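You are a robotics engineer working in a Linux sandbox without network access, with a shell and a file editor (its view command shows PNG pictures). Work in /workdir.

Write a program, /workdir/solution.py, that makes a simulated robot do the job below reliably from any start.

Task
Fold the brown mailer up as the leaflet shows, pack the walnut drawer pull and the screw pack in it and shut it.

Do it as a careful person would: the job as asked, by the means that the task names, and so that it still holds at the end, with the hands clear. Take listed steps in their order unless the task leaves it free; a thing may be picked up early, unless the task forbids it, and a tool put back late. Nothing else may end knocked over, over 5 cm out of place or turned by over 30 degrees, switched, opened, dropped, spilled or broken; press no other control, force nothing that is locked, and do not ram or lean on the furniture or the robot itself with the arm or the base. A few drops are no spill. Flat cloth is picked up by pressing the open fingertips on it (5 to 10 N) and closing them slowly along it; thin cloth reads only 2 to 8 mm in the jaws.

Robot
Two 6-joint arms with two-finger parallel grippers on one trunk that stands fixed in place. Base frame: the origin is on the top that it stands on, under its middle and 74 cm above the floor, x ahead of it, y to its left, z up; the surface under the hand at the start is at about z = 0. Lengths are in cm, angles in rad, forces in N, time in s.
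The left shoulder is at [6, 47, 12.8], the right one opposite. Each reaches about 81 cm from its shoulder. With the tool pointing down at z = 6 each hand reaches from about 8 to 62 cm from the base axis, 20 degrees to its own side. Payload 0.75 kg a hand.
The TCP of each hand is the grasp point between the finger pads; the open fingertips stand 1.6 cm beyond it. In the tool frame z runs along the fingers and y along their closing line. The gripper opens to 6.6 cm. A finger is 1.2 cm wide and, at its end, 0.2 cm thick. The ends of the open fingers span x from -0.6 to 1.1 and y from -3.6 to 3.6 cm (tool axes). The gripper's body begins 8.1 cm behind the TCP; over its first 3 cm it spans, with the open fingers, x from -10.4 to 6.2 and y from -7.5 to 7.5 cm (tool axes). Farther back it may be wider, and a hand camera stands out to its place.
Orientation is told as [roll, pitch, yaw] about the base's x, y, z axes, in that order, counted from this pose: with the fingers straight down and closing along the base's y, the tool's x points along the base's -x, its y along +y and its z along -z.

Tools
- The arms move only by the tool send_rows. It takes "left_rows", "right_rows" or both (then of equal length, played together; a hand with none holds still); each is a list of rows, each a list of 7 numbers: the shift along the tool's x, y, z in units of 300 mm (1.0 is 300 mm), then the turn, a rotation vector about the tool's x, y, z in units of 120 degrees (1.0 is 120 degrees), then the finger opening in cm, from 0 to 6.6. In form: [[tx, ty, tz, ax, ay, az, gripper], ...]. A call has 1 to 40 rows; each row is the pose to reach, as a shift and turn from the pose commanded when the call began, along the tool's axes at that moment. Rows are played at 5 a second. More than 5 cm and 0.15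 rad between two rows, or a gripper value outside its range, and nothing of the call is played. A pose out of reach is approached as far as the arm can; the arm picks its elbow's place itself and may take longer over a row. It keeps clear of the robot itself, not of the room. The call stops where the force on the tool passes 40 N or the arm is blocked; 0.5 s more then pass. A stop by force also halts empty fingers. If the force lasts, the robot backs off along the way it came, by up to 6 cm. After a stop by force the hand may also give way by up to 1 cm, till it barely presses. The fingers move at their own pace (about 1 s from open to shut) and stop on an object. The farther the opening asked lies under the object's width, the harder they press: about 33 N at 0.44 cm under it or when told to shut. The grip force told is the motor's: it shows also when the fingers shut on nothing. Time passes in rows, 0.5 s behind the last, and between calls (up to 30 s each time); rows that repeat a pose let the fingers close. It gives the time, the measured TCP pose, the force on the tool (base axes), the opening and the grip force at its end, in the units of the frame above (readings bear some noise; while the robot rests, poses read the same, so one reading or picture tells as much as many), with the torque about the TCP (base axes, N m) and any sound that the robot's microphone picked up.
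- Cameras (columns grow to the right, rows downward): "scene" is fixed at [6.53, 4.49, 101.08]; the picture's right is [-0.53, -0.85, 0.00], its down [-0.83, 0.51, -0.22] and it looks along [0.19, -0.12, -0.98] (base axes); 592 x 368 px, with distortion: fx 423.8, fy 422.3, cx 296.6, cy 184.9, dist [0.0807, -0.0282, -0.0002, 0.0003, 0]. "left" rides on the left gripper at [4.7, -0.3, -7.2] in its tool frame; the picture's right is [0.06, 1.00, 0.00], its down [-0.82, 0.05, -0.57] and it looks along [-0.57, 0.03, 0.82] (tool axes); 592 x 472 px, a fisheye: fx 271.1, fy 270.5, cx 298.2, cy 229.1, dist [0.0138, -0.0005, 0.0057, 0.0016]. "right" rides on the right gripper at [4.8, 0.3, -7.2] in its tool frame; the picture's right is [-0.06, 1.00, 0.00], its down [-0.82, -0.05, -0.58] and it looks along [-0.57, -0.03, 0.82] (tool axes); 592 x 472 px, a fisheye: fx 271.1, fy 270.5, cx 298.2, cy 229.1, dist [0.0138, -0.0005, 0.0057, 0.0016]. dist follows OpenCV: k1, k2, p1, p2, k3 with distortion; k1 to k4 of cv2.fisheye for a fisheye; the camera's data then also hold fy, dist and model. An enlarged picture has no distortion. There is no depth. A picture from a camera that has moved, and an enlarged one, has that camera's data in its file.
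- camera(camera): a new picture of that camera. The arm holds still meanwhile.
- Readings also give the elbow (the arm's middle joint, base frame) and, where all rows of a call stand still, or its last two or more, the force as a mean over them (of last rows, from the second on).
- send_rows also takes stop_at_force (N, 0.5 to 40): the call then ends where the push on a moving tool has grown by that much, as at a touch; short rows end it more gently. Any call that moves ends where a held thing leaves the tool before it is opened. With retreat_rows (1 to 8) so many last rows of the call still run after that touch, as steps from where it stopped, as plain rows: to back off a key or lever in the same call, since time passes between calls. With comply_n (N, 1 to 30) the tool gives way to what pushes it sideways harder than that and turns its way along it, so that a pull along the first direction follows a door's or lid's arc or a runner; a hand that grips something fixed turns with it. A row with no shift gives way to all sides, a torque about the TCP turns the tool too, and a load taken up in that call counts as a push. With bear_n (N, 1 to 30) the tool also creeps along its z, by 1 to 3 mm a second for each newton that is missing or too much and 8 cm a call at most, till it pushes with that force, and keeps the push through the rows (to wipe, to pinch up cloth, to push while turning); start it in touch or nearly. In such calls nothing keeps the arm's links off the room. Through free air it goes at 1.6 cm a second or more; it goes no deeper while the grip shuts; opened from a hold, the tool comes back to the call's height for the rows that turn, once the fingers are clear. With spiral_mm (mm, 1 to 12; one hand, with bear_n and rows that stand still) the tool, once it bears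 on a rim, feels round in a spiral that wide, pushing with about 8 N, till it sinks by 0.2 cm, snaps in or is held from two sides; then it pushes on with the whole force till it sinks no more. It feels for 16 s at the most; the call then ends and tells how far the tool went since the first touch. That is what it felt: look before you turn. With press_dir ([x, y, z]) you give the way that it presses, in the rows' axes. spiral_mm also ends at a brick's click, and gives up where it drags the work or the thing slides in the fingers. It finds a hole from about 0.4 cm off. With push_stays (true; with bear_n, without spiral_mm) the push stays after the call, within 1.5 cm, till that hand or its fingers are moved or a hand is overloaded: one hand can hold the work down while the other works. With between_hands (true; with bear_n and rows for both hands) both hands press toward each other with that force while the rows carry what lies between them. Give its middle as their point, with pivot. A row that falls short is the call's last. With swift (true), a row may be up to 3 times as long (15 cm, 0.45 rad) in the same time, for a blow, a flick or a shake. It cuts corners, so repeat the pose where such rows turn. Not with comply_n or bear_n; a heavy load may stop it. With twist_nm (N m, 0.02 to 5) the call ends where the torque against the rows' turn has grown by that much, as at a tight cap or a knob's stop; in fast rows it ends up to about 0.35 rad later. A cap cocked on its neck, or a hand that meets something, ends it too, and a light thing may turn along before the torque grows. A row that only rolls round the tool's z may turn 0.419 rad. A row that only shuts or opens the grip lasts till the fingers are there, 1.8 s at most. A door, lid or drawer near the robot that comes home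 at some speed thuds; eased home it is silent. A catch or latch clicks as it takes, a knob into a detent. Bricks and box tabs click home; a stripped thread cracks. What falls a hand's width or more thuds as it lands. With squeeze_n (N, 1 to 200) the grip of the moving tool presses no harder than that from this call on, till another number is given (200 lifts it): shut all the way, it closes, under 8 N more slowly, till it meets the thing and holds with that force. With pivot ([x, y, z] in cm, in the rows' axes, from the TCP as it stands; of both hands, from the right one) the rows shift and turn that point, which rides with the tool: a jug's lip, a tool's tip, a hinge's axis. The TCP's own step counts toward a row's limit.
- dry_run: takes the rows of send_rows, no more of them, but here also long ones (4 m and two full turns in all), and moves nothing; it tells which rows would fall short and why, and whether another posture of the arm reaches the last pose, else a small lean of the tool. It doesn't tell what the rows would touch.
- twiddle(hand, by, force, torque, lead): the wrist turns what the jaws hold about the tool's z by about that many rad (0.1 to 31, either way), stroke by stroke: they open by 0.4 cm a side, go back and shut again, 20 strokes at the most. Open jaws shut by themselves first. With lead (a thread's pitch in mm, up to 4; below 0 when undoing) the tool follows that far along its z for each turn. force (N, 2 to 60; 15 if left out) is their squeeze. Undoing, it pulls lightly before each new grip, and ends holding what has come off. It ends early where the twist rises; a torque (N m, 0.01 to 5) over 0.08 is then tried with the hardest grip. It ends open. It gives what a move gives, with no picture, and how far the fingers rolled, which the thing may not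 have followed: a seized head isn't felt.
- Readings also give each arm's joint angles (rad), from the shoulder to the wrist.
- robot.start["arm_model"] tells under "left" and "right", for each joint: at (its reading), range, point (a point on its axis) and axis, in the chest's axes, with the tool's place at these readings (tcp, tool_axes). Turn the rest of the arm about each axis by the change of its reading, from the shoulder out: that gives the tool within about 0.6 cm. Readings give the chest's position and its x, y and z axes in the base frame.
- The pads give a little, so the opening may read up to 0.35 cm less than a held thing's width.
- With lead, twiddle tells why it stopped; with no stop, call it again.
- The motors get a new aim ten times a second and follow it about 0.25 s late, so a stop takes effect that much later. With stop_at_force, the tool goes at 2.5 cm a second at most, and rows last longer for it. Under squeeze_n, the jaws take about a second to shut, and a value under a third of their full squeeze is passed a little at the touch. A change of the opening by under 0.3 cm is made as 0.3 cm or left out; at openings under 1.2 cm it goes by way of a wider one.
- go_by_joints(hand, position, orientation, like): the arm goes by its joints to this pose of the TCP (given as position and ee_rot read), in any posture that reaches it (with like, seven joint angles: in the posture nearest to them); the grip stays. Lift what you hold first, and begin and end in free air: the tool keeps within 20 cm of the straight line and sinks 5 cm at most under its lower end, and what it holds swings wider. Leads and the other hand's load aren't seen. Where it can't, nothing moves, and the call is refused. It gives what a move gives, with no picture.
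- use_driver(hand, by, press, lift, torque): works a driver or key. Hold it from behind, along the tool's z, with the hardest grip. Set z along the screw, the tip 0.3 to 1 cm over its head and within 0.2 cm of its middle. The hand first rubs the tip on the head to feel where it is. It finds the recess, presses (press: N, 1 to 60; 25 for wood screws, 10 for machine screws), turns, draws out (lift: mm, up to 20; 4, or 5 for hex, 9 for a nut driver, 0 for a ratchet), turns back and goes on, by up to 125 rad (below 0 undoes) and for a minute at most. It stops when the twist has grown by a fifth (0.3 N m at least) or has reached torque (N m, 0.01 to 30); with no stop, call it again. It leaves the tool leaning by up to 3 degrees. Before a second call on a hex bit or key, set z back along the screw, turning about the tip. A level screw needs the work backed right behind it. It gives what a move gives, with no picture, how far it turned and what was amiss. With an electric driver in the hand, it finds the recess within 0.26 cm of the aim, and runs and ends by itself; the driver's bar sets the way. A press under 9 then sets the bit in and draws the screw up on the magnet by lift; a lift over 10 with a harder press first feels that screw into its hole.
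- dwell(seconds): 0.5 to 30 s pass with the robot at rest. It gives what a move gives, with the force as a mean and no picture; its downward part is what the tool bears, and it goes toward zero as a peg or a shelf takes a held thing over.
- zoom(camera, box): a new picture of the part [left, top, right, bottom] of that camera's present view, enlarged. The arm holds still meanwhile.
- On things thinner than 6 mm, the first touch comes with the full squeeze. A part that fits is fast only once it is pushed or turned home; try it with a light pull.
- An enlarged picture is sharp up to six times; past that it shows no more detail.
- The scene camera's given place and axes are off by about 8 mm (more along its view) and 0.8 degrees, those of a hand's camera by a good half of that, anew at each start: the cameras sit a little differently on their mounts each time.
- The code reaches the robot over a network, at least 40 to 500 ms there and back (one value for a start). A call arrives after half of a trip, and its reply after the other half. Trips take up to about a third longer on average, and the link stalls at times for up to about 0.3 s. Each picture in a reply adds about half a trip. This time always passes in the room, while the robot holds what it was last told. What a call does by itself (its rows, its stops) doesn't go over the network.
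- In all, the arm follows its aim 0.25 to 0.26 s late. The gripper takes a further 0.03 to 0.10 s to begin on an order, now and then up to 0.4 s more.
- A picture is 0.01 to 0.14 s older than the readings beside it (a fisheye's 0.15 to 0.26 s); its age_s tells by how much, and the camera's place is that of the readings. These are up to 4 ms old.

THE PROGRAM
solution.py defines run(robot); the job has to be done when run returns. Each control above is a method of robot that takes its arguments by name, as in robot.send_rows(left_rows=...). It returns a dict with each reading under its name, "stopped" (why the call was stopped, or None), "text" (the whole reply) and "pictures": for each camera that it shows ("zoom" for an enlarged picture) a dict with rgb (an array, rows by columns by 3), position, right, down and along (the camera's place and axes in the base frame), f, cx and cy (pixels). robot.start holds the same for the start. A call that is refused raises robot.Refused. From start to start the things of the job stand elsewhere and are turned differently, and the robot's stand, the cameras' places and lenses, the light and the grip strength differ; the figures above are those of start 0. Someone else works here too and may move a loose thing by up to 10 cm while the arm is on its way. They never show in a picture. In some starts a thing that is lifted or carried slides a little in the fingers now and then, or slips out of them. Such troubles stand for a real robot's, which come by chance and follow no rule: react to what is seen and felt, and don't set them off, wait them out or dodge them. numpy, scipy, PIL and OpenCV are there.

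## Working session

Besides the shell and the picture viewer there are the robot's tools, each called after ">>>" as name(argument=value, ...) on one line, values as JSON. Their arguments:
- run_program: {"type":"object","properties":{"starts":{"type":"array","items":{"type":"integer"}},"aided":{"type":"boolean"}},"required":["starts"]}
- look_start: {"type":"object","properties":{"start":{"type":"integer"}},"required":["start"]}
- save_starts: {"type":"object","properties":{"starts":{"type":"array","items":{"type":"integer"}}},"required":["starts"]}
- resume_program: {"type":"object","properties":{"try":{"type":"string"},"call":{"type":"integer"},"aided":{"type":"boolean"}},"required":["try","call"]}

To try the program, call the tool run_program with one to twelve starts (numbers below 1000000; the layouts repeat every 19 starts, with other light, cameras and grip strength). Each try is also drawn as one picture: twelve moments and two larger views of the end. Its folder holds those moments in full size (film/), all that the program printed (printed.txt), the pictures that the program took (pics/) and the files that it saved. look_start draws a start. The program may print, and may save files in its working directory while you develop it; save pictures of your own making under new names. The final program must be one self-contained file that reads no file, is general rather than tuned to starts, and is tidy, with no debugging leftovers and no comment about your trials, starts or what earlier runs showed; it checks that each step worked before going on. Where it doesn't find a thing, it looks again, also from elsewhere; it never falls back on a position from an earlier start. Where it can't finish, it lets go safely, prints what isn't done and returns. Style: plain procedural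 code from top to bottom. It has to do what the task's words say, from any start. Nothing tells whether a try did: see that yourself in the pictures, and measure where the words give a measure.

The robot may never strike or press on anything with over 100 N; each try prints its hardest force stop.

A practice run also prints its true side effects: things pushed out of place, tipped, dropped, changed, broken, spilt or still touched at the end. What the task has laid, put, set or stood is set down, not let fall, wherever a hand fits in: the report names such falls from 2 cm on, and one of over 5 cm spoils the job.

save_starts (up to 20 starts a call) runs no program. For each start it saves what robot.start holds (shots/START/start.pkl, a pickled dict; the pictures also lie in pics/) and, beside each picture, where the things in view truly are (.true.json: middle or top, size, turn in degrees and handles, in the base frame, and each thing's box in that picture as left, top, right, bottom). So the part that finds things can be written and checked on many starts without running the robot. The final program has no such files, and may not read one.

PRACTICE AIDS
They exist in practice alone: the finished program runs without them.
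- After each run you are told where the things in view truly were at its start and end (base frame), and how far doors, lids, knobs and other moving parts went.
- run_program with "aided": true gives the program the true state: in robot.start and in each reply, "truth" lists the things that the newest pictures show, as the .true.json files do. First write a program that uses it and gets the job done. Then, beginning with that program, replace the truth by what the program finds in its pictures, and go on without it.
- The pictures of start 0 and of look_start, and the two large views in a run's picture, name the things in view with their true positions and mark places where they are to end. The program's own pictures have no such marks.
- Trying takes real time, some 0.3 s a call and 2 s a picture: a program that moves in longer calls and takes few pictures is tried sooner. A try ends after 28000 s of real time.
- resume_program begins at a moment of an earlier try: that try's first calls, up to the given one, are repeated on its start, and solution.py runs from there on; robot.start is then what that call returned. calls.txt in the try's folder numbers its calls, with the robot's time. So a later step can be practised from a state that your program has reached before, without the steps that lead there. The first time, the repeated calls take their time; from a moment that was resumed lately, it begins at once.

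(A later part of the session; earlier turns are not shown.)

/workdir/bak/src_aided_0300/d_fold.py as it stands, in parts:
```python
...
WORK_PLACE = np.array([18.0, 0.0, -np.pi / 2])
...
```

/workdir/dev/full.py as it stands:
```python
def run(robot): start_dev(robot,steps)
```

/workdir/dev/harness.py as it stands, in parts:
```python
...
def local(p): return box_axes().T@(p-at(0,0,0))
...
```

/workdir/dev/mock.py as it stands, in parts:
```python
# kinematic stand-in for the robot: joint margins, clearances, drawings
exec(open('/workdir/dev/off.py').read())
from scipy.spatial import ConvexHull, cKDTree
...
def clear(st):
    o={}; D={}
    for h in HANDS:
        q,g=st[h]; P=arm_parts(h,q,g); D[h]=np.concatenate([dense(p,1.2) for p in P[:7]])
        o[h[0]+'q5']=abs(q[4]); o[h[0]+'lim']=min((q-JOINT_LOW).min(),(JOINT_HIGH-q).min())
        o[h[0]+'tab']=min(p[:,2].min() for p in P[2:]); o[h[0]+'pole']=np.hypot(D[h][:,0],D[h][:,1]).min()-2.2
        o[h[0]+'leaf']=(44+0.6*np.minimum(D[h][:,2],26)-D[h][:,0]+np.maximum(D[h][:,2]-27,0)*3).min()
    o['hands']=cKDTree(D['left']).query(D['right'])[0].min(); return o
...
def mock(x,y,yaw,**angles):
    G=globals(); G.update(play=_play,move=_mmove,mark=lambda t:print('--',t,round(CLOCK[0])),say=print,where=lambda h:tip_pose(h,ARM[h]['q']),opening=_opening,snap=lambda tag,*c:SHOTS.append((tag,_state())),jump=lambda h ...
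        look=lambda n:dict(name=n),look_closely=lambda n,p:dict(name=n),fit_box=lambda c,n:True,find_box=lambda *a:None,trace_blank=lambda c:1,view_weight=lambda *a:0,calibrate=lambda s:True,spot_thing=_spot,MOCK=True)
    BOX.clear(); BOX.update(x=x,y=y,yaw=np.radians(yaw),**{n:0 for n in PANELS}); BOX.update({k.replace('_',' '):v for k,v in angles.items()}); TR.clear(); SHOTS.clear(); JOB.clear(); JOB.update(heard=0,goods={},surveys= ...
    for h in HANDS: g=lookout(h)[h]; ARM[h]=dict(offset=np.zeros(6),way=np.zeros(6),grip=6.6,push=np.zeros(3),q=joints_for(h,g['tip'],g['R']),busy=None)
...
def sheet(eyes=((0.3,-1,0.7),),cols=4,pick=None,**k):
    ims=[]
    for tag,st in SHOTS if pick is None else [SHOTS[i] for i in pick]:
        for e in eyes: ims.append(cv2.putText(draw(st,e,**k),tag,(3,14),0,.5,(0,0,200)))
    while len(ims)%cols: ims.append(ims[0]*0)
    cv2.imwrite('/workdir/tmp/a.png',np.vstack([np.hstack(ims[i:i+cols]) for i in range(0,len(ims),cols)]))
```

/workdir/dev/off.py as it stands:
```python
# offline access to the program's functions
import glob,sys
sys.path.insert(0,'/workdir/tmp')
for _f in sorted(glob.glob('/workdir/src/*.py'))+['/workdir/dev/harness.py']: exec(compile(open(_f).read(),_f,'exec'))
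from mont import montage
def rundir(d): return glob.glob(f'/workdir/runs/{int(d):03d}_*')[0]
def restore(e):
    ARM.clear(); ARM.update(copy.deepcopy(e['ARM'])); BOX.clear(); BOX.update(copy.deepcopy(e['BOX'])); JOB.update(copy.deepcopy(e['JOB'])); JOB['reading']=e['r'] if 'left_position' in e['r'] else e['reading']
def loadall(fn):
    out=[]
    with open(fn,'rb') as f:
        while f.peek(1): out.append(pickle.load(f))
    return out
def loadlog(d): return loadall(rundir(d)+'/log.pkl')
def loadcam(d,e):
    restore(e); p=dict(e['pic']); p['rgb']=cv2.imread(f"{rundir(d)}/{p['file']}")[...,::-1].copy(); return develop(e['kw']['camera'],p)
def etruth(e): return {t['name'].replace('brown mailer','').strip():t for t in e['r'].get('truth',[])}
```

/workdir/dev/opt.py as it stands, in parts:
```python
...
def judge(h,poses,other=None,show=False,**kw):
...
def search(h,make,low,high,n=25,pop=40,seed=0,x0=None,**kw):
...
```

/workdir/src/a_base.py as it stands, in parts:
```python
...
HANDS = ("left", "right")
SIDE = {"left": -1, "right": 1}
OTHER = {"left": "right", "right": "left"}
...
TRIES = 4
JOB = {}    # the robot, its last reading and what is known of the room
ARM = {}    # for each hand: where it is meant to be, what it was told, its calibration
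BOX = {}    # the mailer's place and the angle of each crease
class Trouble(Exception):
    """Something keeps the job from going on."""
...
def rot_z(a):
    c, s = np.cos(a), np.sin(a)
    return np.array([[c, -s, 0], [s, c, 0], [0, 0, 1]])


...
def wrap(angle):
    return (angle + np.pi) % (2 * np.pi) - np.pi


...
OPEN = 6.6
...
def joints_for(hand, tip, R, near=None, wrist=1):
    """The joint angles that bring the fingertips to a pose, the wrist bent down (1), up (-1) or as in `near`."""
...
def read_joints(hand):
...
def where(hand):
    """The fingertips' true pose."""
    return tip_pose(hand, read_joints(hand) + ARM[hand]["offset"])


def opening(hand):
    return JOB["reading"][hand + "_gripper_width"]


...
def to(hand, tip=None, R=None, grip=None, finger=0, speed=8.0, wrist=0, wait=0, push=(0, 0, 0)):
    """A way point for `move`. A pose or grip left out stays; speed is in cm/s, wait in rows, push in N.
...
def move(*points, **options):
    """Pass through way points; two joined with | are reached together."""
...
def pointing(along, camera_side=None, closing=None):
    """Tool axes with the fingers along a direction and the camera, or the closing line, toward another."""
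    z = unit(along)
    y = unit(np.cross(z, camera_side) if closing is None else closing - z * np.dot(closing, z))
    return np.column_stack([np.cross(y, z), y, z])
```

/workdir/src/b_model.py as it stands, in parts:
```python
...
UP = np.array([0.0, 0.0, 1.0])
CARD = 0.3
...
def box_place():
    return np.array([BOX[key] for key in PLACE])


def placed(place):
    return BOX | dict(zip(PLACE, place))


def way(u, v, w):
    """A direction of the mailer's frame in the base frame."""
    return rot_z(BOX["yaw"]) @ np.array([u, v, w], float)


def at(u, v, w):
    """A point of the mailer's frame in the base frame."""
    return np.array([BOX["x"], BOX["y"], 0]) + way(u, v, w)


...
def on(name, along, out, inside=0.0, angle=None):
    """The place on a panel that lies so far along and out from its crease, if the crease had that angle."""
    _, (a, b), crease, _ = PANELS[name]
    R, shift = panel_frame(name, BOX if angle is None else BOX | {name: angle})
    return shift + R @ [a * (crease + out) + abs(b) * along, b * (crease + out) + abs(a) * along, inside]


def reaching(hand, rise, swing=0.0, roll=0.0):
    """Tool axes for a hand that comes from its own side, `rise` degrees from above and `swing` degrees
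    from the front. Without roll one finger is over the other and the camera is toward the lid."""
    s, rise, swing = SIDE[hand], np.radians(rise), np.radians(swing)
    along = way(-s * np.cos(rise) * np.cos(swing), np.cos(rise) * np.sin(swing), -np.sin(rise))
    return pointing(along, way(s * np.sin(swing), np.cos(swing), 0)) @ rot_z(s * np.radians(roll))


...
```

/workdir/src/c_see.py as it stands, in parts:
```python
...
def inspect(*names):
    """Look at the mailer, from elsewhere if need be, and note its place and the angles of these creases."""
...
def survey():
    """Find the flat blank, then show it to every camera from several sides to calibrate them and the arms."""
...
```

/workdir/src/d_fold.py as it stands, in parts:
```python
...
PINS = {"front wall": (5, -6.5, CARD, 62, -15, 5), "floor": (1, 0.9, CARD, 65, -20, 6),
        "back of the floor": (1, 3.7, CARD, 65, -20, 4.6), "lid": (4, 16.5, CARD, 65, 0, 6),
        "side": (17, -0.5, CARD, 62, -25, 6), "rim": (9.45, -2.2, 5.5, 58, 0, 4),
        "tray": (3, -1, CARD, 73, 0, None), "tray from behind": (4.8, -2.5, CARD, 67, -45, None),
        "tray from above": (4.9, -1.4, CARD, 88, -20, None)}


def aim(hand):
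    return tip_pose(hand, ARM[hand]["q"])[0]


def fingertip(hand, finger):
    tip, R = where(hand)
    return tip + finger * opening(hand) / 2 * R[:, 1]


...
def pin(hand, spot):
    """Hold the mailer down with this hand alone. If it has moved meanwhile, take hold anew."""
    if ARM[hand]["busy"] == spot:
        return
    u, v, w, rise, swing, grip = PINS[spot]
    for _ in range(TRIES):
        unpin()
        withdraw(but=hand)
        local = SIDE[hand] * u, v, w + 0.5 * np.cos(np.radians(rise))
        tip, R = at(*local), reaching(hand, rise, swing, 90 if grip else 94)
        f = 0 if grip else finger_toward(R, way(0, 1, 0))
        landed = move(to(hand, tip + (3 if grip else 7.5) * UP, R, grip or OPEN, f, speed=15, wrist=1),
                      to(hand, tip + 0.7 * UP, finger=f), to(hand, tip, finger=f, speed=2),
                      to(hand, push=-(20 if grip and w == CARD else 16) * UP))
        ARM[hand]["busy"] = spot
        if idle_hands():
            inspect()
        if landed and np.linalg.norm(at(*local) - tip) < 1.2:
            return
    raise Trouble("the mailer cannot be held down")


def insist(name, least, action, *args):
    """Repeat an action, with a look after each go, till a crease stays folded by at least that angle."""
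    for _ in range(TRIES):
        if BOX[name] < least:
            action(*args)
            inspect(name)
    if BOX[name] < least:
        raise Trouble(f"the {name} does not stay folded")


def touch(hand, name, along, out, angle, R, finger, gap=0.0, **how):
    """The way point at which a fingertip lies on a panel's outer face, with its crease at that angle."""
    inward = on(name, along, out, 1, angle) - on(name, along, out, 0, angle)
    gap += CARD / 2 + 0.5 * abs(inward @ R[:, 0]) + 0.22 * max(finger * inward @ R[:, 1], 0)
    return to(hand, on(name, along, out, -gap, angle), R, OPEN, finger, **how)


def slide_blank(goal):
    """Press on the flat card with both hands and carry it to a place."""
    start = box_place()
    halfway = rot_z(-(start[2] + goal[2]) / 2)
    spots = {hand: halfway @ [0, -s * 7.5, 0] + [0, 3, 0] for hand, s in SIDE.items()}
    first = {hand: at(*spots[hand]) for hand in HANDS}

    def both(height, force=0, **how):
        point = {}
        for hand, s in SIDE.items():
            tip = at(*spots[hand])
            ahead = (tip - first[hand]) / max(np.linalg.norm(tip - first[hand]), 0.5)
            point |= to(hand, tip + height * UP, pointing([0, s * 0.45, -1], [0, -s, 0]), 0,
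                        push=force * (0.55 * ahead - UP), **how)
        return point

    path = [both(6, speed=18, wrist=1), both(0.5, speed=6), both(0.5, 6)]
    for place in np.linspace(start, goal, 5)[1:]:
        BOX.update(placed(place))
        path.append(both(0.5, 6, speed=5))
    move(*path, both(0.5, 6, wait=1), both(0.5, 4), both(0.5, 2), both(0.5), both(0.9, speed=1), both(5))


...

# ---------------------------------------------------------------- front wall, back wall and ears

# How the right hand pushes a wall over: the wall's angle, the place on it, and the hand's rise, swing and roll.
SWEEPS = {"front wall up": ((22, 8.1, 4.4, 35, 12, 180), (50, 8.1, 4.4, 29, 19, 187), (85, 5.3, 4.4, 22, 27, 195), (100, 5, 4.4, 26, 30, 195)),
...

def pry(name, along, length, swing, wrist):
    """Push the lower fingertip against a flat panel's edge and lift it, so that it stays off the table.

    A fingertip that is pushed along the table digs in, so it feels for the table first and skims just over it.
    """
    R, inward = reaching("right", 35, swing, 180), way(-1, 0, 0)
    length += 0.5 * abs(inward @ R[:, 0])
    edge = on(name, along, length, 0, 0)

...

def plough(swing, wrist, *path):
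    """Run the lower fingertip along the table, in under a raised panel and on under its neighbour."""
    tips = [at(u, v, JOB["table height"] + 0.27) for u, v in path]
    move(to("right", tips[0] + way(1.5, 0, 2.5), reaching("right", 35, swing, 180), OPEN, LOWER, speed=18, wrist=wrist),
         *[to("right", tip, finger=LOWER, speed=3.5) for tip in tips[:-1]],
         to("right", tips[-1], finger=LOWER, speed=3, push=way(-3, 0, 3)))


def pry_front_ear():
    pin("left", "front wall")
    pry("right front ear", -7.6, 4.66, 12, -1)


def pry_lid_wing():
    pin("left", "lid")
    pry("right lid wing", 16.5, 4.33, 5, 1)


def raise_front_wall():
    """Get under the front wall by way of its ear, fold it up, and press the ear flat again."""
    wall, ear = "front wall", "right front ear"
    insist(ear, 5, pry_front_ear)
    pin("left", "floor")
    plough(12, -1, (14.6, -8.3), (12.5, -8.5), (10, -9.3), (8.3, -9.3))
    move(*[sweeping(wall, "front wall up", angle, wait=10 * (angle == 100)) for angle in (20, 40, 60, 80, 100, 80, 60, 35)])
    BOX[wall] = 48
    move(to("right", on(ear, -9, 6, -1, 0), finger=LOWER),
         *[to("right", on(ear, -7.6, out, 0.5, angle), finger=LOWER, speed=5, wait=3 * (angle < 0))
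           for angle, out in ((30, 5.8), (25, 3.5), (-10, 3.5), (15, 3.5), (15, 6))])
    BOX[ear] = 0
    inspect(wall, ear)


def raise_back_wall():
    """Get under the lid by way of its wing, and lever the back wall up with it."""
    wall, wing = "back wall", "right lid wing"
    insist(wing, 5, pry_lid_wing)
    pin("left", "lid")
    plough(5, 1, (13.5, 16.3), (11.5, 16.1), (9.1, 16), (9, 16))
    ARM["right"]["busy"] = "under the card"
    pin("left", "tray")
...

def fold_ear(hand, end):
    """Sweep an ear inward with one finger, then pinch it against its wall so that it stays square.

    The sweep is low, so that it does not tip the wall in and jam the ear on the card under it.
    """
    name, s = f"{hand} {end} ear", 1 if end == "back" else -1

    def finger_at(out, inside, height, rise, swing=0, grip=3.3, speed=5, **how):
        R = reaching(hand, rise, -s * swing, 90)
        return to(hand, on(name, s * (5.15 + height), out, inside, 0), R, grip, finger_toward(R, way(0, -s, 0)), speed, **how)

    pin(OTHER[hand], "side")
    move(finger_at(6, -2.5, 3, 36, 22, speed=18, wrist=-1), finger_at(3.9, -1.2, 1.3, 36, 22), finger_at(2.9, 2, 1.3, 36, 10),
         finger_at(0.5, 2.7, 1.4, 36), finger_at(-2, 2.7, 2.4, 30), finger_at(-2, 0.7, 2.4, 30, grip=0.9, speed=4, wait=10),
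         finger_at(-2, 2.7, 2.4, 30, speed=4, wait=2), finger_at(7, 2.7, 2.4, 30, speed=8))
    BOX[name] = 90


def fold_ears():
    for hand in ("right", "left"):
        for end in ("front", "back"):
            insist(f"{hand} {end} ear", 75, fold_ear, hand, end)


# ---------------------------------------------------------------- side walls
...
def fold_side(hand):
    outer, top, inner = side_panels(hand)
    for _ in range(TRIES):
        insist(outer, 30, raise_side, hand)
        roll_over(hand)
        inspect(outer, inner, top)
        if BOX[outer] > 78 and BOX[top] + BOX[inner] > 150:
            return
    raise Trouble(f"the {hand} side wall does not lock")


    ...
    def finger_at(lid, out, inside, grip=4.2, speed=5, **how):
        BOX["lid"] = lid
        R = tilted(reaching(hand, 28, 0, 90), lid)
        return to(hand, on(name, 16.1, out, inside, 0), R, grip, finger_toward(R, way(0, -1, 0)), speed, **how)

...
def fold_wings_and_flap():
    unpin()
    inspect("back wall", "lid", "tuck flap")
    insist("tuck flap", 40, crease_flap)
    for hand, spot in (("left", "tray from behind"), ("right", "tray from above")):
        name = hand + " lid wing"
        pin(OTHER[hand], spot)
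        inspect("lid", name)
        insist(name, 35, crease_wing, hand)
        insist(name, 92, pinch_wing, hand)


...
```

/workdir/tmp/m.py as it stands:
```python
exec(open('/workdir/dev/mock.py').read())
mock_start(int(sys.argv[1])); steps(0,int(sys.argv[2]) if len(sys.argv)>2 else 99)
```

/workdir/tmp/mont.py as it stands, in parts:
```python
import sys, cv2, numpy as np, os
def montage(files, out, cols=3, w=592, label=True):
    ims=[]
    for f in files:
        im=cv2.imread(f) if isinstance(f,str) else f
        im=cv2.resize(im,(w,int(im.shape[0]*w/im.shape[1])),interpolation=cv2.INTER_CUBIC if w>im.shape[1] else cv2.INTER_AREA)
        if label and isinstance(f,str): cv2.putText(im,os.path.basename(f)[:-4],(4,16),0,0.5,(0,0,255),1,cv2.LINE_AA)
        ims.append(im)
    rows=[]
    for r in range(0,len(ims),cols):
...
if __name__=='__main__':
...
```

```bash
cd /workdir; cat > see <<'E'
#!/bin/bash
# see RUN [START] : notes of runs
cd /workdir; for d in runs/$(printf %03d $((10#$1)))_start${2:-*}; do echo "== $d"; cut -c1-${W:-170} $d/${F:-notes}.txt | tail -${N:-200}; done
E
python3 - <<'E'
p='/workdir/dev/off.py'; s=open(p).read()
s=s.replace("""def rundir(d): return glob.glob(f'/workdir/runs/{int(d):03d}_*')[0]""","""def rundir(d):
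    a,_,b=str(d).partition('_'); return glob.glob(f'/workdir/runs/{int(a):03d}_start{b or "*"}')[0]""")
open(p,'w').write(s)
E
./see 45 3; for s in 7 3; do ls -l --time-style=full-iso runs/045_start$s/state* | awk '{print $7,$9}' | sort | cut -c1-8,19-; done; grep -v "withdraw\|unpin\|spot" runs/045_start7/trace.txt | sed -n '/MARK 3/,/198 442/p' | cut -c1-150
```

```text
== runs/045_start3
[23 25s] survey [23.3  0.8 66.1] shift [-0.27 -0.45  0.  ] views 13
[23 25s] MARK 1 ind the mailer:  | 23.6,1.2,66 | l[-2  1  0] r[0 0 0]
[24 25s] spot pack scene None [26.6, 24.1, 1.1] 159.0 0
[33 39s] spot pull scene None [20.6, 32.7, 1.3] 167.0 0
[36 44s] spot pull right None [20.6, 32.7, 1.3] 167.0 0
[37 44s] spot pull scene None [20.6, 32.7, 1.3] 167.0 0
[54 82s] MARK 2 he goods aside:  | 23.6,1.2,66 | l[ 1  0 -1] r[-2  2 -1]
[138 236s] survey [ 18.   -0.  -89.3] shift [-0.21 -0.43 -0.  ] views 13
[138 236s] MARK 3 r to its place:  | 18.2,0.4,-89 | l[0 1 0] r[-1  1  0]
[154 268s] see raise_front_wall d[-1  1  0] rfe=11/11
[168 304s] see raise_front_wall d[ 0  0 -1] fw=40/38 rfe=4/5
[170 304s] see fold_front_wall d[ 0  0 -1] fw=40/38
  ! 178 stopped in row 1 (left hand): the force on the tool passed its limit at 40 N (the readings are from after the stop)
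[183 338s] see fold_front_wall d[-1  0  0] fw=61/61
[194 379s] see fold_front_wall d[0 0 0] fw=61/61
[205 419s] FIT FAILED ('front wall',)
[209 419s] see fold_front_wall d[ 0 -1  0] fw=60/60
[220 462s] see fold_front_wall d[3 2 0] fw=59/61
[220 462s] insist Trouble('the front wall does not stay folded')
[220 462s] MARK fail: fw=61 rfe=5 | 24.9,6.1,-19 | l[1 1 1] r[-1 -1 -1]
03:11:35 runs/045_start7/state_23.pkl
03:13:06 runs/045_start7/state_44.pkl
03:15:07 runs/045_start7/state_80.pkl
03:21:48 runs/045_start7/state_140.pkl
03:27:01 runs/045_start7/state_180.pkl
03:32:03 runs/045_start7/state_228.pkl
03:11:37 runs/045_start3/state_23.pkl
03:13:25 runs/045_start3/state_54.pkl
03:19:04 runs/045_start3/state_138.pkl
03:28:38 runs/045_start3/state_220.pkl
[80 119s] MARK 3 r to its place:  | 17.7,0.1,-88 | l[0 0 0] r[0 0 0]
[82 128s] pin:  | 17.7,0.1,-88 | l[-1  0  0] r[-1  0 -1]
[84 128s] see pin d[0 0 0]
[87 136s] pry:  | 17.7,0.1,-88 | l[-1  0 -1] r[ 0 -1  3]
[88 138s] pry:  | 17.7,0.1,-88 | l[-1  0 -1] r[ 1  0 -1]
[89 139s] pry:  | 17.7,0.1,-88 | l[-1  0 -1] r[ 2  0 -1]
[90 140s] pry:  | 17.7,0.1,-88 | l[-1  0 -1] r[ 4  0 -1]
[91 143s] pry: rfe=30 | 17.6,0.1,-88 | l[-2 -1 -1] r[ 4 -1 -6]
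[92 145s] pry: rfe=9 | 17.6,0.1,-88 | l[-2 -1 -1] r[0 1 1]
[97 151s] see raise_front_wall d[0 0 0] rfe=11/9
[99 158s] pin:  | 17.6,0.1,-88 | l[-1  0 -1] r[-1 -1  1]
[101 158s] see pin d[0 0 0]
[104 169s] plough: fw=8 rfe=29 | 17.6,0.2,-88 | l[-1  0 -1] r[ 2 -1 -3]
[105 175s] raise_front_wall: fw=44 rfe=13 | 17.6,0.3,-88 | l[-2  0 -1] r[ 1  0 -1]
[106 180s] raise_front_wall: fw=37 rfe=4 | 17.6,0.3,-88 | l[-3  0 -1] r[0 0 0]
[111 187s] see raise_front_wall d[0 0 0] fw=38/37 rfe=4/4
[113 187s] see fold_front_wall d[0 0 0] fw=38/37
[115 195s] pin:  | 17.6,0.3,-88 | l[-1  0 -2] r[0 0 2]
[117 195s] see pin d[0 1 0]
[121 212s] overfold: fw=130 rfe=0 | 17.6,0.4,-88 | l[-2  0 -1] r[ -5 -16   2]
[124 232s] overfold: fw=85 lfe=-6 rfe=-2 | 17.6,0.4,-88 | l[-2  0 -1] r[-1 -1  0]
[129 240s] see fold_front_wall d[0 1 0] fw=84/85
[132 252s] overfold: fw=141 lfe=-12 rfe=-12 | 17.6,0.5,-88 | l[-3  0 -1] r[ -4 -11   5]
[135 272s] overfold: fw=90 lfe=-25 rfe=-25 | 17.6,0.5,-88 | l[-3  0 -1] r[ 0  0 -1]
[140 280s] see fold_front_wall d[0 0 0] fw=89/90
[140 280s] MARK 4 the front wall: fw=90 lfe=-25 rfe=-25 | 17.6,0.5,-88 | l[-3  0 -1] r[ 1 -1  0]
[142 286s] pin:  | 17.6,0.5,-88 | l[-1 -1 -2] r[ 1 -1  1]
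[144 286s] see pin d[0 0 0]
[145 292s] pry:  | 17.6,0.5,-88 | l[-2 -1 -2] r[1 1 2]
[146 293s] pry:  | 17.6,0.5,-88 | l[-2 -1 -2] r[ 0 -1 -1]
[147 294s] pry:  | 17.6,0.5,-88 | l[-2 -1 -2] r[ 2  1 -1]
[148 295s] pry:  | 17.6,0.5,-88 | l[-2 -1 -2] r[ 4  1 -1]
[149 297s] pry: rlw=30 | 17.6,0.7,-88 | l[-3 -1 -2] r[ 3 -2 -6]
[150 299s] pry: rlw=10 | 17.6,0.8,-88 | l[-3 -1 -2] r[0 0 0]
[153 303s] see raise_back_wall d[0 0 0] rlw=11/10
[154 310s] plough: rlw=37 | 17.6,0.8,-88 | l[-3 -1 -2] r[2 1 1]
[156 317s] pin: bw=8 low=1 l=2 rlw=29 | 17.5,1.7,-88 | l[-1 -1 -1]g6.34 r[-14 -10  12]
[158 331s] raise_back_wall: bw=42 rlw=16 | 17.4,1.8,-88 | l[-2 -3 -2] r[ 0  0 -1]
[161 334s] see raise_back_wall d[0 0 0] bw=44/42 rlw=16/16?
[163 334s] see fold_back_wall d[0 0 0] bw=44/42
[165 344s] pin:  | 17.5,1.8,-88 | l[-1  0 -1] r[0 0 1]
[167 344s] see pin d[-1  0  0]
[169 355s] overfold: l=-8 rlw=-16 | 16.9,1.7,-90 | l[-1 -1 -1] r[ 2 13  2]
[172 376s] overfold: l=-0 rlw=-4 | 16.8,1.8,-90 | l[-1 -1 -1] r[-1  0  0]
[175 379s] see fold_back_wall d[-1  0  0] bw=83/83
[176 388s] overfold: lbe=-6 l=2 rbe=-6 rlw=-24 | 16.8,1.8,-90 | l[-1 -1 -1] r[-3  6 15]
  ! 177 stopped in row 4 (right hand): the force on the tool passed its limit at 40 N (the readings are from after the stop)
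[177 389s] overfold: lbe=-16 l=8 rbe=-16 rlw=-43 | 16.8,1.8,-90 | l[0 0 0] r[0 0 0]
[180 392s] see fold_back_wall d[ 0  1 -1] bw=85/84
[180 392s] MARK 5  the back wall: bw=84 fw=90 lfe=-24 rfe=-24 rlw=-19 | 16.3,1.7,-91 | l[0 0 1] r[-3  0  0]
[184 408s] fold_ear: rfe=-19 | 16.9,1.6,-89 | l[1 0 1] r[-2  1  1]
[189 418s] see fold_ears d[ 2  1 -1] rfe=-20/-19
[193 433s] fold_ear: fw=88 | 17.5,1.6,-87 | l[1 0 1] r[-2  1  1]
[198 442s] FIT FAILED ('right front ear',)
```

```bash
cd /workdir; grep -v "spot" runs/045_start3/trace.txt | sed -n '/MARK 2/,/MARK 3/p' | grep slide | cut -c1-150; grep -v "spot" runs/045_start3/trace.txt | sed -n '/170 304/,/194 379/p' | cut -c1-150; python3 - <<'E'
exec(open('/workdir/dev/off.py').read())
for d in('45_3','45_7'):
  for e in loadlog(d):
    if 'left_ft_force' in e['r'] and (171<e['n']<180 if d=='45_3' else 114<e['n']<125): print(e['n'],e['name'],e['r']['left_ft_force'],e['r']['right_ft_force'],e['ARM']['right']['q'][4].round(2))
E
df -h /workdir | tail -1; du -sh runs/045_start3
```

```text
[59 94s] slide_blank:  | 24.7,-3.0,43 | l[0 1 0] r[ 1  0 -2]
[65 107s] slide_blank:  | 24.7,-3.9,22 | l[ 0 -1  0] r[ 0  0 -2]
[71 120s] slide_blank:  | 24.2,-4.0,2 | l[ 1 -1 -1] r[ 0 -1 -1]
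[77 134s] slide_blank:  | 23.7,-4.2,-11 | l[0 1 0] r[2 1 0]
[83 148s] slide_blank:  | 21.1,-3.1,-34 | l[-1 -1  0] r[1 1 0]
[89 162s] slide_blank:  | 20.6,-1.7,-54 | l[ 1 -1  1] r[-1  0  0]
[95 175s] slide_blank:  | 19.6,-0.2,-75 | l[ 0 -1 -1] r[0 0 0]
[101 188s] slide_blank:  | 18.8,0.3,-83 | l[0 1 0] r[0 1 2]
[107 199s] slide_blank:  | 18.4,0.3,-87 | l[1 0 0] r[0 0 0]
[113 211s] slide_blank:  | 18.2,0.4,-89 | l[ 0 -1 -2] r[ 1  0 -2]
[170 304s] see fold_front_wall d[ 0  0 -1] fw=40/38
[171 310s] unpin:  | 18.0,0.7,-89 | l[-1  1  1] r[-1  0  2]
[172 313s] pin:  | 18.0,0.7,-89 | l[-2 -1 -1] r[0 0 2]
[174 313s] see pin d[ 0  0 -1]
[177 325s] overfold: fw=118 | 18.0,0.7,-89 | l[-2 -1 -1] r[ -8 -23   2]
  ! 178 stopped in row 1 (left hand): the force on the tool passed its limit at 40 N (the readings are from after the stop)
[178 326s] overfold: fw=110 | 18.1,0.7,-89 | l[0 0 0] r[0 0 0]
[181 338s] withdraw: fw=61 | 19.5,0.4,-84 | l[0 2 1] r[1 2 2]
[183 338s] see fold_front_wall d[-1  0  0] fw=61/61
[186 351s] overfold: fw=64 | 23.5,1.4,-72 | l[0 2 0] r[ 0  0 -1]
[189 371s] overfold: fw=61 | 23.5,1.4,-72 | l[0 2 1] r[ 0 -2  0]
[192 379s] withdraw:  | 23.5,1.4,-72 | l[0 1 0] r[-1  4 -2]
[194 379s] see fold_front_wall d[0 0 0] fw=61/61
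172 send_rows [2.4, -7.2, 23.1] [0.2, 2.7, -1.5] 1.3
175 send_rows [1.7, -4.5, 25.2] [0.4, -1.1, 0.2] 0.31
176 go_by_joints [1.3, -5.0, 25.5] [0.8, 0.4, 3.0] 0.31
177 send_rows [0.4, -1.1, 29.0] [-8.6, -5.3, 4.2] -0.52
178 send_rows [0.1, 1.8, 3.8] [-3.1, 1.7, -0.2] -0.52
179 send_rows [0.3, 0.9, 0.9] [-2.4, -1.0, -3.6] -0.24
115 send_rows [4.9, -10.9, 24.4] [0.1, 1.2, -2.7] 1.3
118 send_rows [3.6, -11.4, 24.7] [1.1, -1.5, 4.3] 0.27
119 go_by_joints [4.4, -9.9, 25.9] [1.8, 0.1, 4.0] 0.27
120 send_rows [2.8, -8.9, 25.1] [-1.3, 1.4, -5.4] -0.95
121 send_rows [2.2, -8.3, 23.3] [-5.9, -3.4, 2.4] -0.49
122 send_rows [1.8, -6.4, 23.5] [-6.4, -1.9, 8.9] -0.49
123 send_rows [2.4, -5.6, 23.8] [-1.6, 7.0, -2.4] -0.56
124 send_rows [1.7, -6.5, 24.2] [-0.7, 6.3, -4.9] -0.8
/dev/vda        252G  2.1G   80G   3% /
89M	runs/045_start3
```

```bash
cd /workdir; python3 - <<'E'
exec(open('/workdir/dev/mock.py').read())
for d,ns in(('45_3',(176,177,178)),('45_7',(120,121,122,132,133))):
  for e in loadlog(d):
    if e['n'] in ns:
        restore(e); r=e['r']; st={h:(read_joints(h)+ARM[h]['offset'],opening(h)) for h in HANDS}; T=etruth(e)
        if 'front wall' in T: BOX['front wall']=T['front wall']['now']
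        print(e['n'],r['left_position'],r['left_ee_rot'],r['left_moment'],r['left_gripper_force'],r['right_moment'],local(fingertip('right',-1)),BOX['front wall'],round(clear(st)['hands'],1))
        if e['n'] in(177,122): SHOTS.append((str(e['n']),dict(st,box=dict(BOX))))
sheet(eyes=((0.3,-1,0.5),(1,0,0.2),(0,0,1)),cols=3)
E
sed -n 175,181p runs/045_start3/calls.txt | cut -c1-250
```

```text
176 [21.89, 2.49, 1.88] [0.042, -0.429, -1.981] [-0.01, -0.13, -0.04] 0.1 [-0.06, 0.12, 0.05] [ 2.09 -5.81 15.06] 37.8 4.7
177 [21.89, 2.51, 1.89] [0.042, -0.429, -1.981] [-0.1, -0.37, 0.1] 0.1 [0.07, 0.15, -0.08] [ 4.21 -4.01  3.13] 117.7 2.9
178 [21.89, 2.52, 1.9] [0.042, -0.429, -1.981] [0.01, -0.09, 0.06] 0.2 [-0.02, 0.04, -0.15] [ 4.06 -4.54  3.05] 109.5 3.1
120 [21.73, 2.12, 2.32] [-0.018, -0.457, -1.876] [-0.06, -0.16, -0.13] 0.6 [0.11, -0.1, -0.2] [ 8.21 -8.83  2.33] 37.3 9.6
121 [21.75, 2.15, 2.33] [-0.019, -0.456, -1.876] [-0.02, -0.17, -0.06] 0.4 [0.15, -0.05, -0.11] [ 4.47 -3.33  3.15] 130.5 2.5
122 [21.76, 2.18, 2.32] [-0.019, -0.456, -1.875] [-0.08, -0.23, -0.02] 0.6 [-0.04, 0.28, -0.02] [ 4.26 -2.83  2.64] 142.1 2.5
132 [21.74, 2.24, 2.32] [-0.019, -0.456, -1.875] [-0.13, -0.25, 0.04] 0.7 [-0.21, 0.12, -0.03] [ 4.62 -2.47  2.99] 141.2 2.0
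133 [21.74, 2.26, 2.32] [-0.019, -0.456, -1.875] [-0.12, -0.25, 0.07] 0.6 [-0.08, 0.29, 0.0] [ 4.38 -2.14  2.43] 150.6 2.2
175 316.4 s send_rows
176 317.9 s go_by_joints
177 324.9 s send_rows
178 325.6 s send_rows
179 330.9 s send_rows
180 332.3 s go_by_joints
181 338.5 s send_rows
```

View /workdir/tmp/a.png

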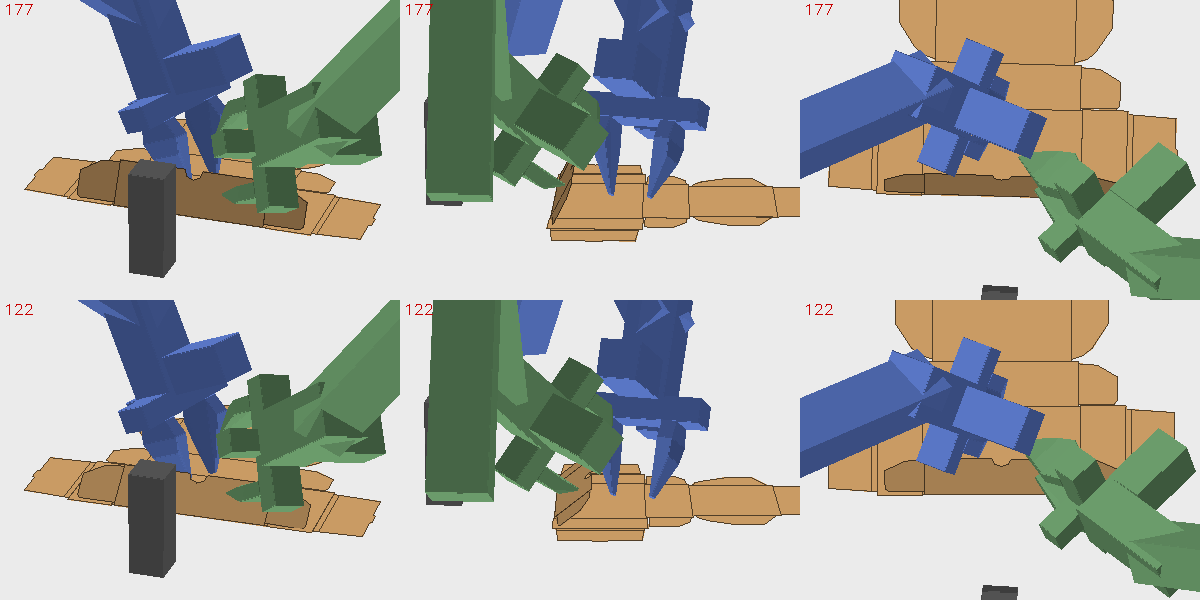

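```bash
cd /workdir; cat > tmp/o.py <<'E'
exec(open('/workdir/dev/opt.py').read())
L,Rr=HANDS
def holder(u,v,e,s,g):
    R=reaching(L,e,s,90); return joints_for(L,at(u,v,.5),R),g
def P(W,al,r,a,e,s,ro,g=0,lead=0):
    R=reaching(Rr,e,s,ro); t=touch(Rr,W,al,r,a,R,-1)[Rr]['tip']; return (t,R,g,-1,{W:a})
mock(18,0,-90,right_front_ear=0)
for hp in((-1,3.7,65,-20,4.6),(-1.5,3.7,55,-10,4.6)):
  H=holder(*hp); H2=holder(hp[0],hp[1]-2.5,*hp[2:])
  def mk(s0,s1,s2,e1,e2,r0,r1,r2,g1,al):
    W='front wall'
    return [P(W,8.1,4.4,30,22,s0,r0,6.6),P(W,8.1,4.4,50,22,s0,r0,6.6),P(W,al,4.4,90,e1,s1,r1,g1),P(W,al,4.4,120,(e1+e2)/2,(s1+s2)/2,(r1+r2)/2,g1/2),P(W,al,4.4,146,e2,s2,r2,0)]
  search(Rr,mk,(20,20,15,15,25,170,170,150,0,4),(45,50,55,35,55,200,230,250,6.6,6),n=10,pop=25,other=[H,H,H2,H2,H2],soft={'right front ear':3})
mock(18,0,-90,front_wall=88,right_lid_wing=12)
H=holder(-17,-.5,62,-25,6)
for lo,hi in((40,140),(140,220),(220,320),(-40,40)):
  def mk(a0,a1,r,e0,e1,s0,s1,r0,dr):
    W='back wall'
    return [P(W,a0+(a1-a0)*min(2*t,1),r+(6.8-r)*t,a,e0+(e1-e0)*t,s0+(s1-s0)*t,r0+dr*t) for t,a in zip((0,.2,.5,.75,1),(38,60,90,120,146))]
  search(Rr,mk,(5,1,9,0,20,-55,-60,lo,-40),(8,5,12,25,55,-10,-15,hi,40),n=8,pop=25,other=H,soft={'right lid wing':1})
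E
time python3 tmp/o.py
```

```text
best [ 37.2  28.3  42.4  25.   39.4 180.  181.7 220.1   3.2   5.7] -0.18
   [-1.96  0.99 -1.99] tab=0.3 pole=1.6
   [-1.96  0.96 -2.04] tab=1.4 pole=1.6
   [-2.31  0.76 -1.94] tab=1.7 pole=1.6 fin/fw=1.5 hands=1.5
   [-2.05  0.63 -1.8 ] tab=1.7 pole=1.8 hands=0.9
   [-1.73  0.58 -1.69] tab=1.8 hands=0.7
best [ 29.7  29.   42.5  25.8  40.9 180.  195.2 216.9   3.9   6. ] 0.06
   [-2.18  0.93 -1.91] tab=0.2
   [-2.19  0.9  -1.95] tab=1.4
   [-2.29  0.73 -1.72] tab=1.8 pole=1.9
   [-2.01  0.61 -1.75] pole=1.9
   [-1.68  0.55 -1.81] tab=2.0
best [  8.    4.6  10.2  14.6  27.7 -34.3 -55.7  49.2  40. ] -0.18
   [-1.8  -1.43  0.05] tab=1.1 leaf=1.1 fin/rlw=0.0
   [-1.84 -1.42  0.25] fin/l=0.8
   [-1.89 -1.37  0.52] fin/l=1.8
   [-1.93 -1.33  0.66] 
   [-2.   -1.32  0.81] tab=1.7 body/row=2.0
best [  7.8   1.6  11.3  24.4  26.5 -45.8 -58.  144.7  -5.2] -0.72
   [ 1.09  1.51 -1.25] leaf=0.5 fin/rlw=-0.4
   [ 1.11  1.48 -1.22] body/tf=1.0 fin/l=-0.1
   [ 1.14  1.43 -1.21] body/tf=0.9
   [ 1.15  1.38 -1.31] 
   [ 1.14  1.36 -1.39] tab=1.1
best [  7.3   4.9  10.1  24.7  53.9 -10.3 -39.8 305.6  -9.3] -1.03
   [1.62 0.97 1.37] tab=-0.2 fin/rlw=0.2
   [1.42 0.93 1.55] body/rlw=1.1 fin/l=-0.5
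   [1.15 0.9  1.74] body/rlw=0.3 fin/l=-0.5
   [0.98 0.88 1.8 ] 
   [0.82 0.87 1.82] 
best [  8.    4.4  12.   15.1  44.4 -32.5 -39.1 -28.1  -0.4] -0.39
   [1.34 1.42 1.88] tab=0.9 leaf=0.5 fin/rlw=0.5
   [1.3  1.32 1.96] fin/l=0.0
   [1.22 1.16 2.08] body/tf=1.9 fin/l=0.5
   [1.15 1.02 2.14] 
   [1.06 0.91 2.2 ] 
real	0m8.997s
user	0m9.082s
sys	0m0.104s
```

```bash
cd /workdir; python3 - <<'E'
p='/workdir/src/d_fold.py'; s=open(p).read()
def cut(a,b,new):
    global s
    i=s.index(a); j=s.index(b,i); s=s[:i]+new+s[j:]
def rep(a,b):
    global s
    assert a in s,a
    s=s.replace(a,b)
rep('"back of the floor": (1, 3.7, CARD, 65, -20, 4.6)','"back of the floor": (1.5, 3.7, CARD, 60, -13, 4.6)')
rep('''    if ARM[hand]["busy"] == spot:
''','''    if ARM[hand]["busy"] == spot and ARM[hand]["push"].any():
''')
rep('''to(hand, tip, finger=f, speed=2),
                      to(hand, push=-(20 if grip and w == CARD else 16) * UP))''','''to(hand, tip, finger=f, speed=2), to(hand, push=-17 * UP))''')
cut('def insist','def touch','''def insist(least, names, action, *args):
    """Repeat an action, with a look at these creases after each go, till the first stays folded by at least that angle."""
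    for _ in range(TRIES):
        if BOX[names[0]] < least:
            action(*args)
            inspect(*names)
    if BOX[names[0]] < least:
        raise Trouble(f"the {names[0]} does not stay folded")


''')
rep('def touch(hand, name, along, out, angle, R, finger, gap=0.0, **how):','def touch(hand, name, along, out, angle, R, finger, gap=0.0, grip=OPEN, lead=0.0, **how):')
rep('-gap, angle), R, OPEN, finger, **how)','-gap, angle) + lead, R, grip, finger, **how)')
cut('def slide_blank','# ---------------------------------------------------------------- front','''def slide_blank(spin):
    """Press on the flat card with both hands, carry it to the work place and turn it by that angle."""
    start, goal = at(0, 4, 0), np.array([WORK_PLACE[0] + 4, WORK_PLACE[1], 0])

    def both(share, height, force=0, **how):
        point = {}
        for hand, s in SIDE.items():
            first, tip = (start + t * (goal - start) + rot_z((t - 0.5) * spin) @ [0, -s * 9.3, 0] for t in (0, share))
            ahead = (tip - first) / max(np.linalg.norm(tip - first), 0.5)
            point |= to(hand, tip + height * UP, pointing([0, s * 0.45, -1], [0, -s, 0]), 0,
                        push=force * (0.55 * ahead - UP), **how)
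        return point

    move(both(0, 6, speed=18, wrist=1), both(0, 0.5, speed=6), *[both(share, 0.5, 6, speed=5) for share in np.linspace(0, 1, 5)],
         both(1, 0.5, 6, wait=1), both(1, 0.5, 4), both(1, 0.5, 2), both(1, 0.5), both(1, 0.9, speed=1), both(1, 5))
    yaw = wrap(BOX["yaw"] + TURN_FOLLOWED * spin)
    BOX.update(placed([*(goal - 4 * rot_z(yaw)[:, 1])[:2], yaw]))


def place_blank():
    """Bring the blank to where both arms reach all round it."""
    for _ in range(4 * TRIES):
        inspect()
        off = wrap(WORK_PLACE[2] - BOX["yaw"])
        if abs(off) < 0.045 and np.linalg.norm(box_place()[:2] - WORK_PLACE[:2]) < 0.8:
            return survey()
        slide_blank(np.clip(off / TURN_FOLLOWED, -0.95, 0.95))
    raise Trouble("the mailer does not slide to its place")


''')
rep('''        "tray from above": (4.9, -1.4, CARD, 88, -20, None)}
''','''        "tray from above": (4.9, -1.4, CARD, 88, -20, None)}
TURN_FOLLOWED = 0.65   # the share of the fingertips' turn that card on the table follows
''')
cut('# How the right hand pushes','def pry(','''# How the right hand pushes a wall over. For some angles of the wall: the fingertip's place along it and
# out from its crease, the opening, and the hand's rise, swing and roll.
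RAISING = {"front wall": ((22, 8.1, 4.4, OPEN, 35, 12, 180), (50, 8.1, 4.4, OPEN, 29, 19, 187),
                          (85, 5.3, 4.4, OPEN, 22, 27, 195), (100, 5, 4.4, OPEN, 26, 30, 195)),
           "back wall": ((12, 8.6, 10.8, OPEN, 35, 5, 180), (50, 8.6, 10.8, OPEN, 31, -17, 152),
                         (80, 6.6, 10.8, OPEN, 28, -34, 130), (90, 6, 10.8, OPEN, 31, -36, 126))}
OVERFOLDING = {"front wall": ((50, 8.1, 4.4, OPEN, 23, 32, 180), (90, 5.7, 4.4, 3.9, 26, 29, 192), (146, 5.7, 4.4, 0, 41, 42, 217)),
               "back wall": ((38, 8, 10.2, 0, 14, -34, 75), (90, 4.5, 8.7, 0, 21, -45, 85), (146, 3.5, 6.8, 0, 33, -52, 95))}
LOWER = -1      # the finger that is the lower one in these postures
SQUARE = 84.5   # a wall that leans out more than this keeps its ears in the side wall's way


def sweeping(keys, name, angle, beyond=(0, 0), speed=5, **how):
    angles, *columns = np.transpose(keys[name])
    along, out, grip, *posture = [np.interp(angle, angles, column) for column in columns]
    return touch("right", name, along + beyond[0], out + beyond[1], angle, reaching("right", *posture), LOWER,
                 grip=grip, speed=speed, **how)


''')
cut('def plough','def fold_ear(','''def plough(swing, wrist, *path):
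    """Run the lower fingertip along the table, in under a raised panel and on under its neighbour."""
    tips = [at(u, v, JOB["table height"] + 0.27) for u, v in path]
    move(to("right", tips[0] + way(1.5, 0, 2.5), reaching("right", 35, swing, 180), OPEN, LOWER, speed=18, wrist=wrist),
         *[to("right", tip, finger=LOWER, speed=3.5) for tip in tips])


def pry_front_ear():
    pin("left", "front wall")
    pry("right front ear", -7.6, 4.66, 12, -1)


def pry_lid_wing():
    pin("left", "lid")
    pry("right lid wing", 16.5, 4.33, 5, 1)


def raise_front_wall():
    """Get under the front wall by way of its ear, fold it up, and press the ear flat again."""
    wall, ear = "front wall", "right front ear"
    insist(5, (ear,), pry_front_ear)
    pin("left", "floor")
    plough(12, -1, (14.6, -8.3), (12.5, -8.5), (10, -9.3))
    move(to("right", aim("right") + way(-1.7, 0, 0), speed=3, push=way(-3, 0, 3)),
         *[sweeping(RAISING, wall, angle, wait=20 * (angle == 105)) for angle in (20, 40, 60, 80, 105, 80, 60, 35)])
    BOX[wall] = 48
    move(to("right", on(ear, -9, 6, -1, 0), finger=LOWER),
         *[to("right", on(ear, -7.6, out, 0.5, angle), finger=LOWER, speed=5, wait=3 * (angle < 0))
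           for angle, out in ((30, 5.8), (25, 3.5), (-10, 3.5), (15, 3.5), (15, 6))])
    BOX[ear] = 0


def raise_back_wall():
    """Get under the lid by way of its wing, and lever the back wall up with it."""
    wall = "back wall"
    insist(5, ("right lid wing",), pry_lid_wing)
    pin("left", "lid")
    plough(5, 1, (13.5, 16.3), (11.5, 16.1), (9.1, 16))
    ARM["right"]["busy"] = "under the card"
    pin("left", "tray")
    move(*[sweeping(RAISING, wall, angle, wait=20 * (angle == 92)) for angle in (10, 25, 40, 55, 72, 92, 72, 55, 35)],
         sweeping(RAISING, wall, 33, (7, 0)))
    ARM["right"]["busy"], BOX[wall] = None, 45


def overfold(name, spot, beyond, wrist):
    """Push a raised wall far past upright and hold it there, so that it springs back to stand square.

    The arm gives under the load, so each step leads by as much as the one before fell behind.
    """
    pin("left", spot)
    start, lead = BOX[name] - 11, np.zeros(3)
    top = JOB[name] = min(JOB[name] + 1.5 * (87 - BOX[name]), 153) if BOX[name] > 78 and name in JOB else 146
    move(sweeping(OVERFOLDING, name, start, beyond, speed=18, wrist=wrist),
         *[sweeping(OVERFOLDING, name, angle) for angle in np.linspace(start, 80, 3)])
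    for angle in (*np.linspace(97, top, 4), top):
        if not move(sweeping(OVERFOLDING, name, angle, lead=lead)):
            break
        lead = np.clip(aim("right") - where("right")[0], -3.2, 3.2)
    else:
        move(to("right", wait=70))
    move(*[sweeping(OVERFOLDING, name, 75 + share * (angle - 75), lead=share * lead) for share in (0.75, 0.5, 0.25, 0)],
         sweeping(OVERFOLDING, name, 72, beyond))
    BOX[name] = 87


def fold_front_wall():
    insist(25, ("front wall", "right front ear"), raise_front_wall)
    insist(SQUARE, ("front wall", "right front ear"), overfold, "front wall", "back of the floor", (2, 2.5), -1)


def fold_back_wall():
    insist(25, ("back wall", "right lid wing"), raise_back_wall)
    insist(SQUARE, ("back wall", "right back ear", "right lid wing"), overfold, "back wall", "side", (8, 0), 1)


''')
rep('''    pin(OTHER[hand], "side")
    move(finger_at(6, -2.5, 3, 36, 22, speed=18, wrist=-1), finger_at(3.9, -1.2, 1.3, 36, 22), finger_at(2.9, 2, 1.3, 36, 10),
         finger_at(0.5,''','''    pin(OTHER[hand], "side")
    splay = 4.4 * np.sin(np.radians(min(BOX[name], 0)))
    move(finger_at(6, splay - 2.5, 3, 36, 22, speed=18, wrist=-1), finger_at(3.7, splay - 1.2, 1.3, 36, 22),
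         finger_at(3.8, -0.6, 1.3, 36, 22), finger_at(2.9, 2, 1.3, 36, 10),
         finger_at(0.5,''')
rep('''    for hand in ("right", "left"):
        for end in ("front", "back"):
            insist(f"{hand} {end} ear", 75, fold_ear, hand, end)''','''    for hand in ("right", "left"):
        pin(OTHER[hand], "side")
        inspect(hand + " front ear", hand + " back ear")
        for end in ("front", "back"):
            insist(75, (f"{hand} {end} ear", end + " wall"), fold_ear, hand, end)''')
rep('insist(outer, 30, raise_side, hand)','insist(30, (outer,), raise_side, hand)')
rep('insist("tuck flap", 40, crease_flap)','insist(40, ("tuck flap", "lid"), crease_flap)')
rep('insist(name, 35, crease_wing, hand)','insist(35, (name, "lid"), crease_wing, hand)')
rep('insist(name, 92, pinch_wing, hand)','insist(92, (name, "lid"), pinch_wing, hand)')
open(p,'w').write(s)
E
python3 tmp/m.py 13
```

```text
-- 1 ind the mailer 21
-- 2 he goods aside 65
-- 3 r to its place 154
raise_front_wall: 9.0s [-0.5  0.7  1.1] [ 0.5 -0.5  1.3] hands=2.29
-- 4 the front wall 266
overfold: 6.6s [-0.8  0.6  1.7] [ 1.3  1.4 -2.4] rleaf=1.39 r.rail/l0.2 r.rail/tf-1.3 r.rail/rlw0.2 r.eye/rlw-1.0
overfold: 0.6s [-0.8  0.6  1.7] [ 1.2  1.4 -2.3] r.rail/l0.0 r.rail/tf-0.3 r.eye/rlw-1.4
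overfold: 0.6s [-0.8  0.6  1.7] [ 1.2  1.3 -2.3] r.eye/rlw-0.7
overfold: 0.6s [-0.8  0.6  1.7] [ 1.2  1.2 -2.2] r.eye/rlw-0.4
overfold: 0.4s [-0.8  0.6  1.7] [ 1.1  1.2 -2.1] r.eye/bw0.1 r.eye/rbe0.1 r.eye/rlw-0.4
overfold: 0.2s [-0.8  0.6  1.7] [ 1.1  1.2 -2.1] r.eye/bw0.1 r.eye/rbe0.1 r.eye/rlw-0.4
overfold: 14.2s [-0.8  0.6  1.7] [ 1.1  1.2 -2.1] r.eye/bw0.1 r.eye/rbe0.1 r.eye/rlw-0.4
-- 5  the back wall 375
-- 6 ld in the ears 456
roll_over: 1.4s [-0.5  0.8  1.5] [-0.   1.2 -1.8] hands=2.48
roll_over: 1.6s [-0.5  0.8  1.5] [-0.1  1.3 -1.8] hands=2.35
roll_over: 1.6s [-0.5  0.8  1.5] [-0.1  1.3 -1.8] hands=2.35
-- 7 ight side wall 535
roll_over: 1.4s [0.  1.2 1.8] [ 0.5  0.8 -1.5] hands=2.48
roll_over: 1.6s [0.1 1.3 1.8] [ 0.5  0.8 -1.5] hands=2.35
roll_over: 1.6s [0.1 1.3 1.8] [ 0.5  0.8 -1.5] hands=2.35
-- 8 left side wall 615
-- 9 wings and flap 735
-- 10 the screw pack 763
-- 11 he drawer pull 788
-- 12 shut the lid 829
```

```bash
cd /workdir; cat > tmp/o.py <<'E'
exec(open('/workdir/dev/opt.py').read())
for W,wing in(('back wall',14),('front wall',0)):
  mock(18,0,-90,front_wall=88,right_lid_wing=wing)
  P=[]
  for a,t in((31,42),(42,42),(60,60),(80,80),(100,100),(125,125),(146,146)):
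    g=sweeping(OVERFOLDING,W,a)['right']; P.append((g['tip'],g['R'],g['grip'],-1,{W:t}))
  judge('right',P,show=True)
E
python3 tmp/o.py; sed -i 's/^            break\n        lead/X/' src/d_fold.py; ./mk dev/full.py
```

```text
   [-1.79 -1.44  0.48] tab=-0.2 leaf=-1.2
   [-1.8  -1.43  0.52] tab=1.5 leaf=0.8 fin/rlw=-0.4
   [-1.83 -1.42  0.64] fin/rlw=-0.0
   [-1.87 -1.39  0.75] fin/rlw=1.0
   [-1.91 -1.34  0.84] 
   [-1.97 -1.26  0.92] 
   [-2.02 -1.2   1.  ] 
   [-2.1   0.92 -1.96] tab=0.5 pole=1.9 fin/rfe=1.7
   [-2.1   0.9  -1.99] tab=1.1 pole=1.9 fin/rfe=0.1
   [-2.14  0.84 -1.96] tab=1.8 pole=1.8 fin/rfe=0.8
   [-2.23  0.76 -1.86] tab=2.0 pole=1.7 fin/rfe=1.5
   [-2.19  0.67 -1.79] pole=1.7
   [-1.93  0.58 -1.8 ] pole=1.9
   [-1.68  0.55 -1.82] 
```

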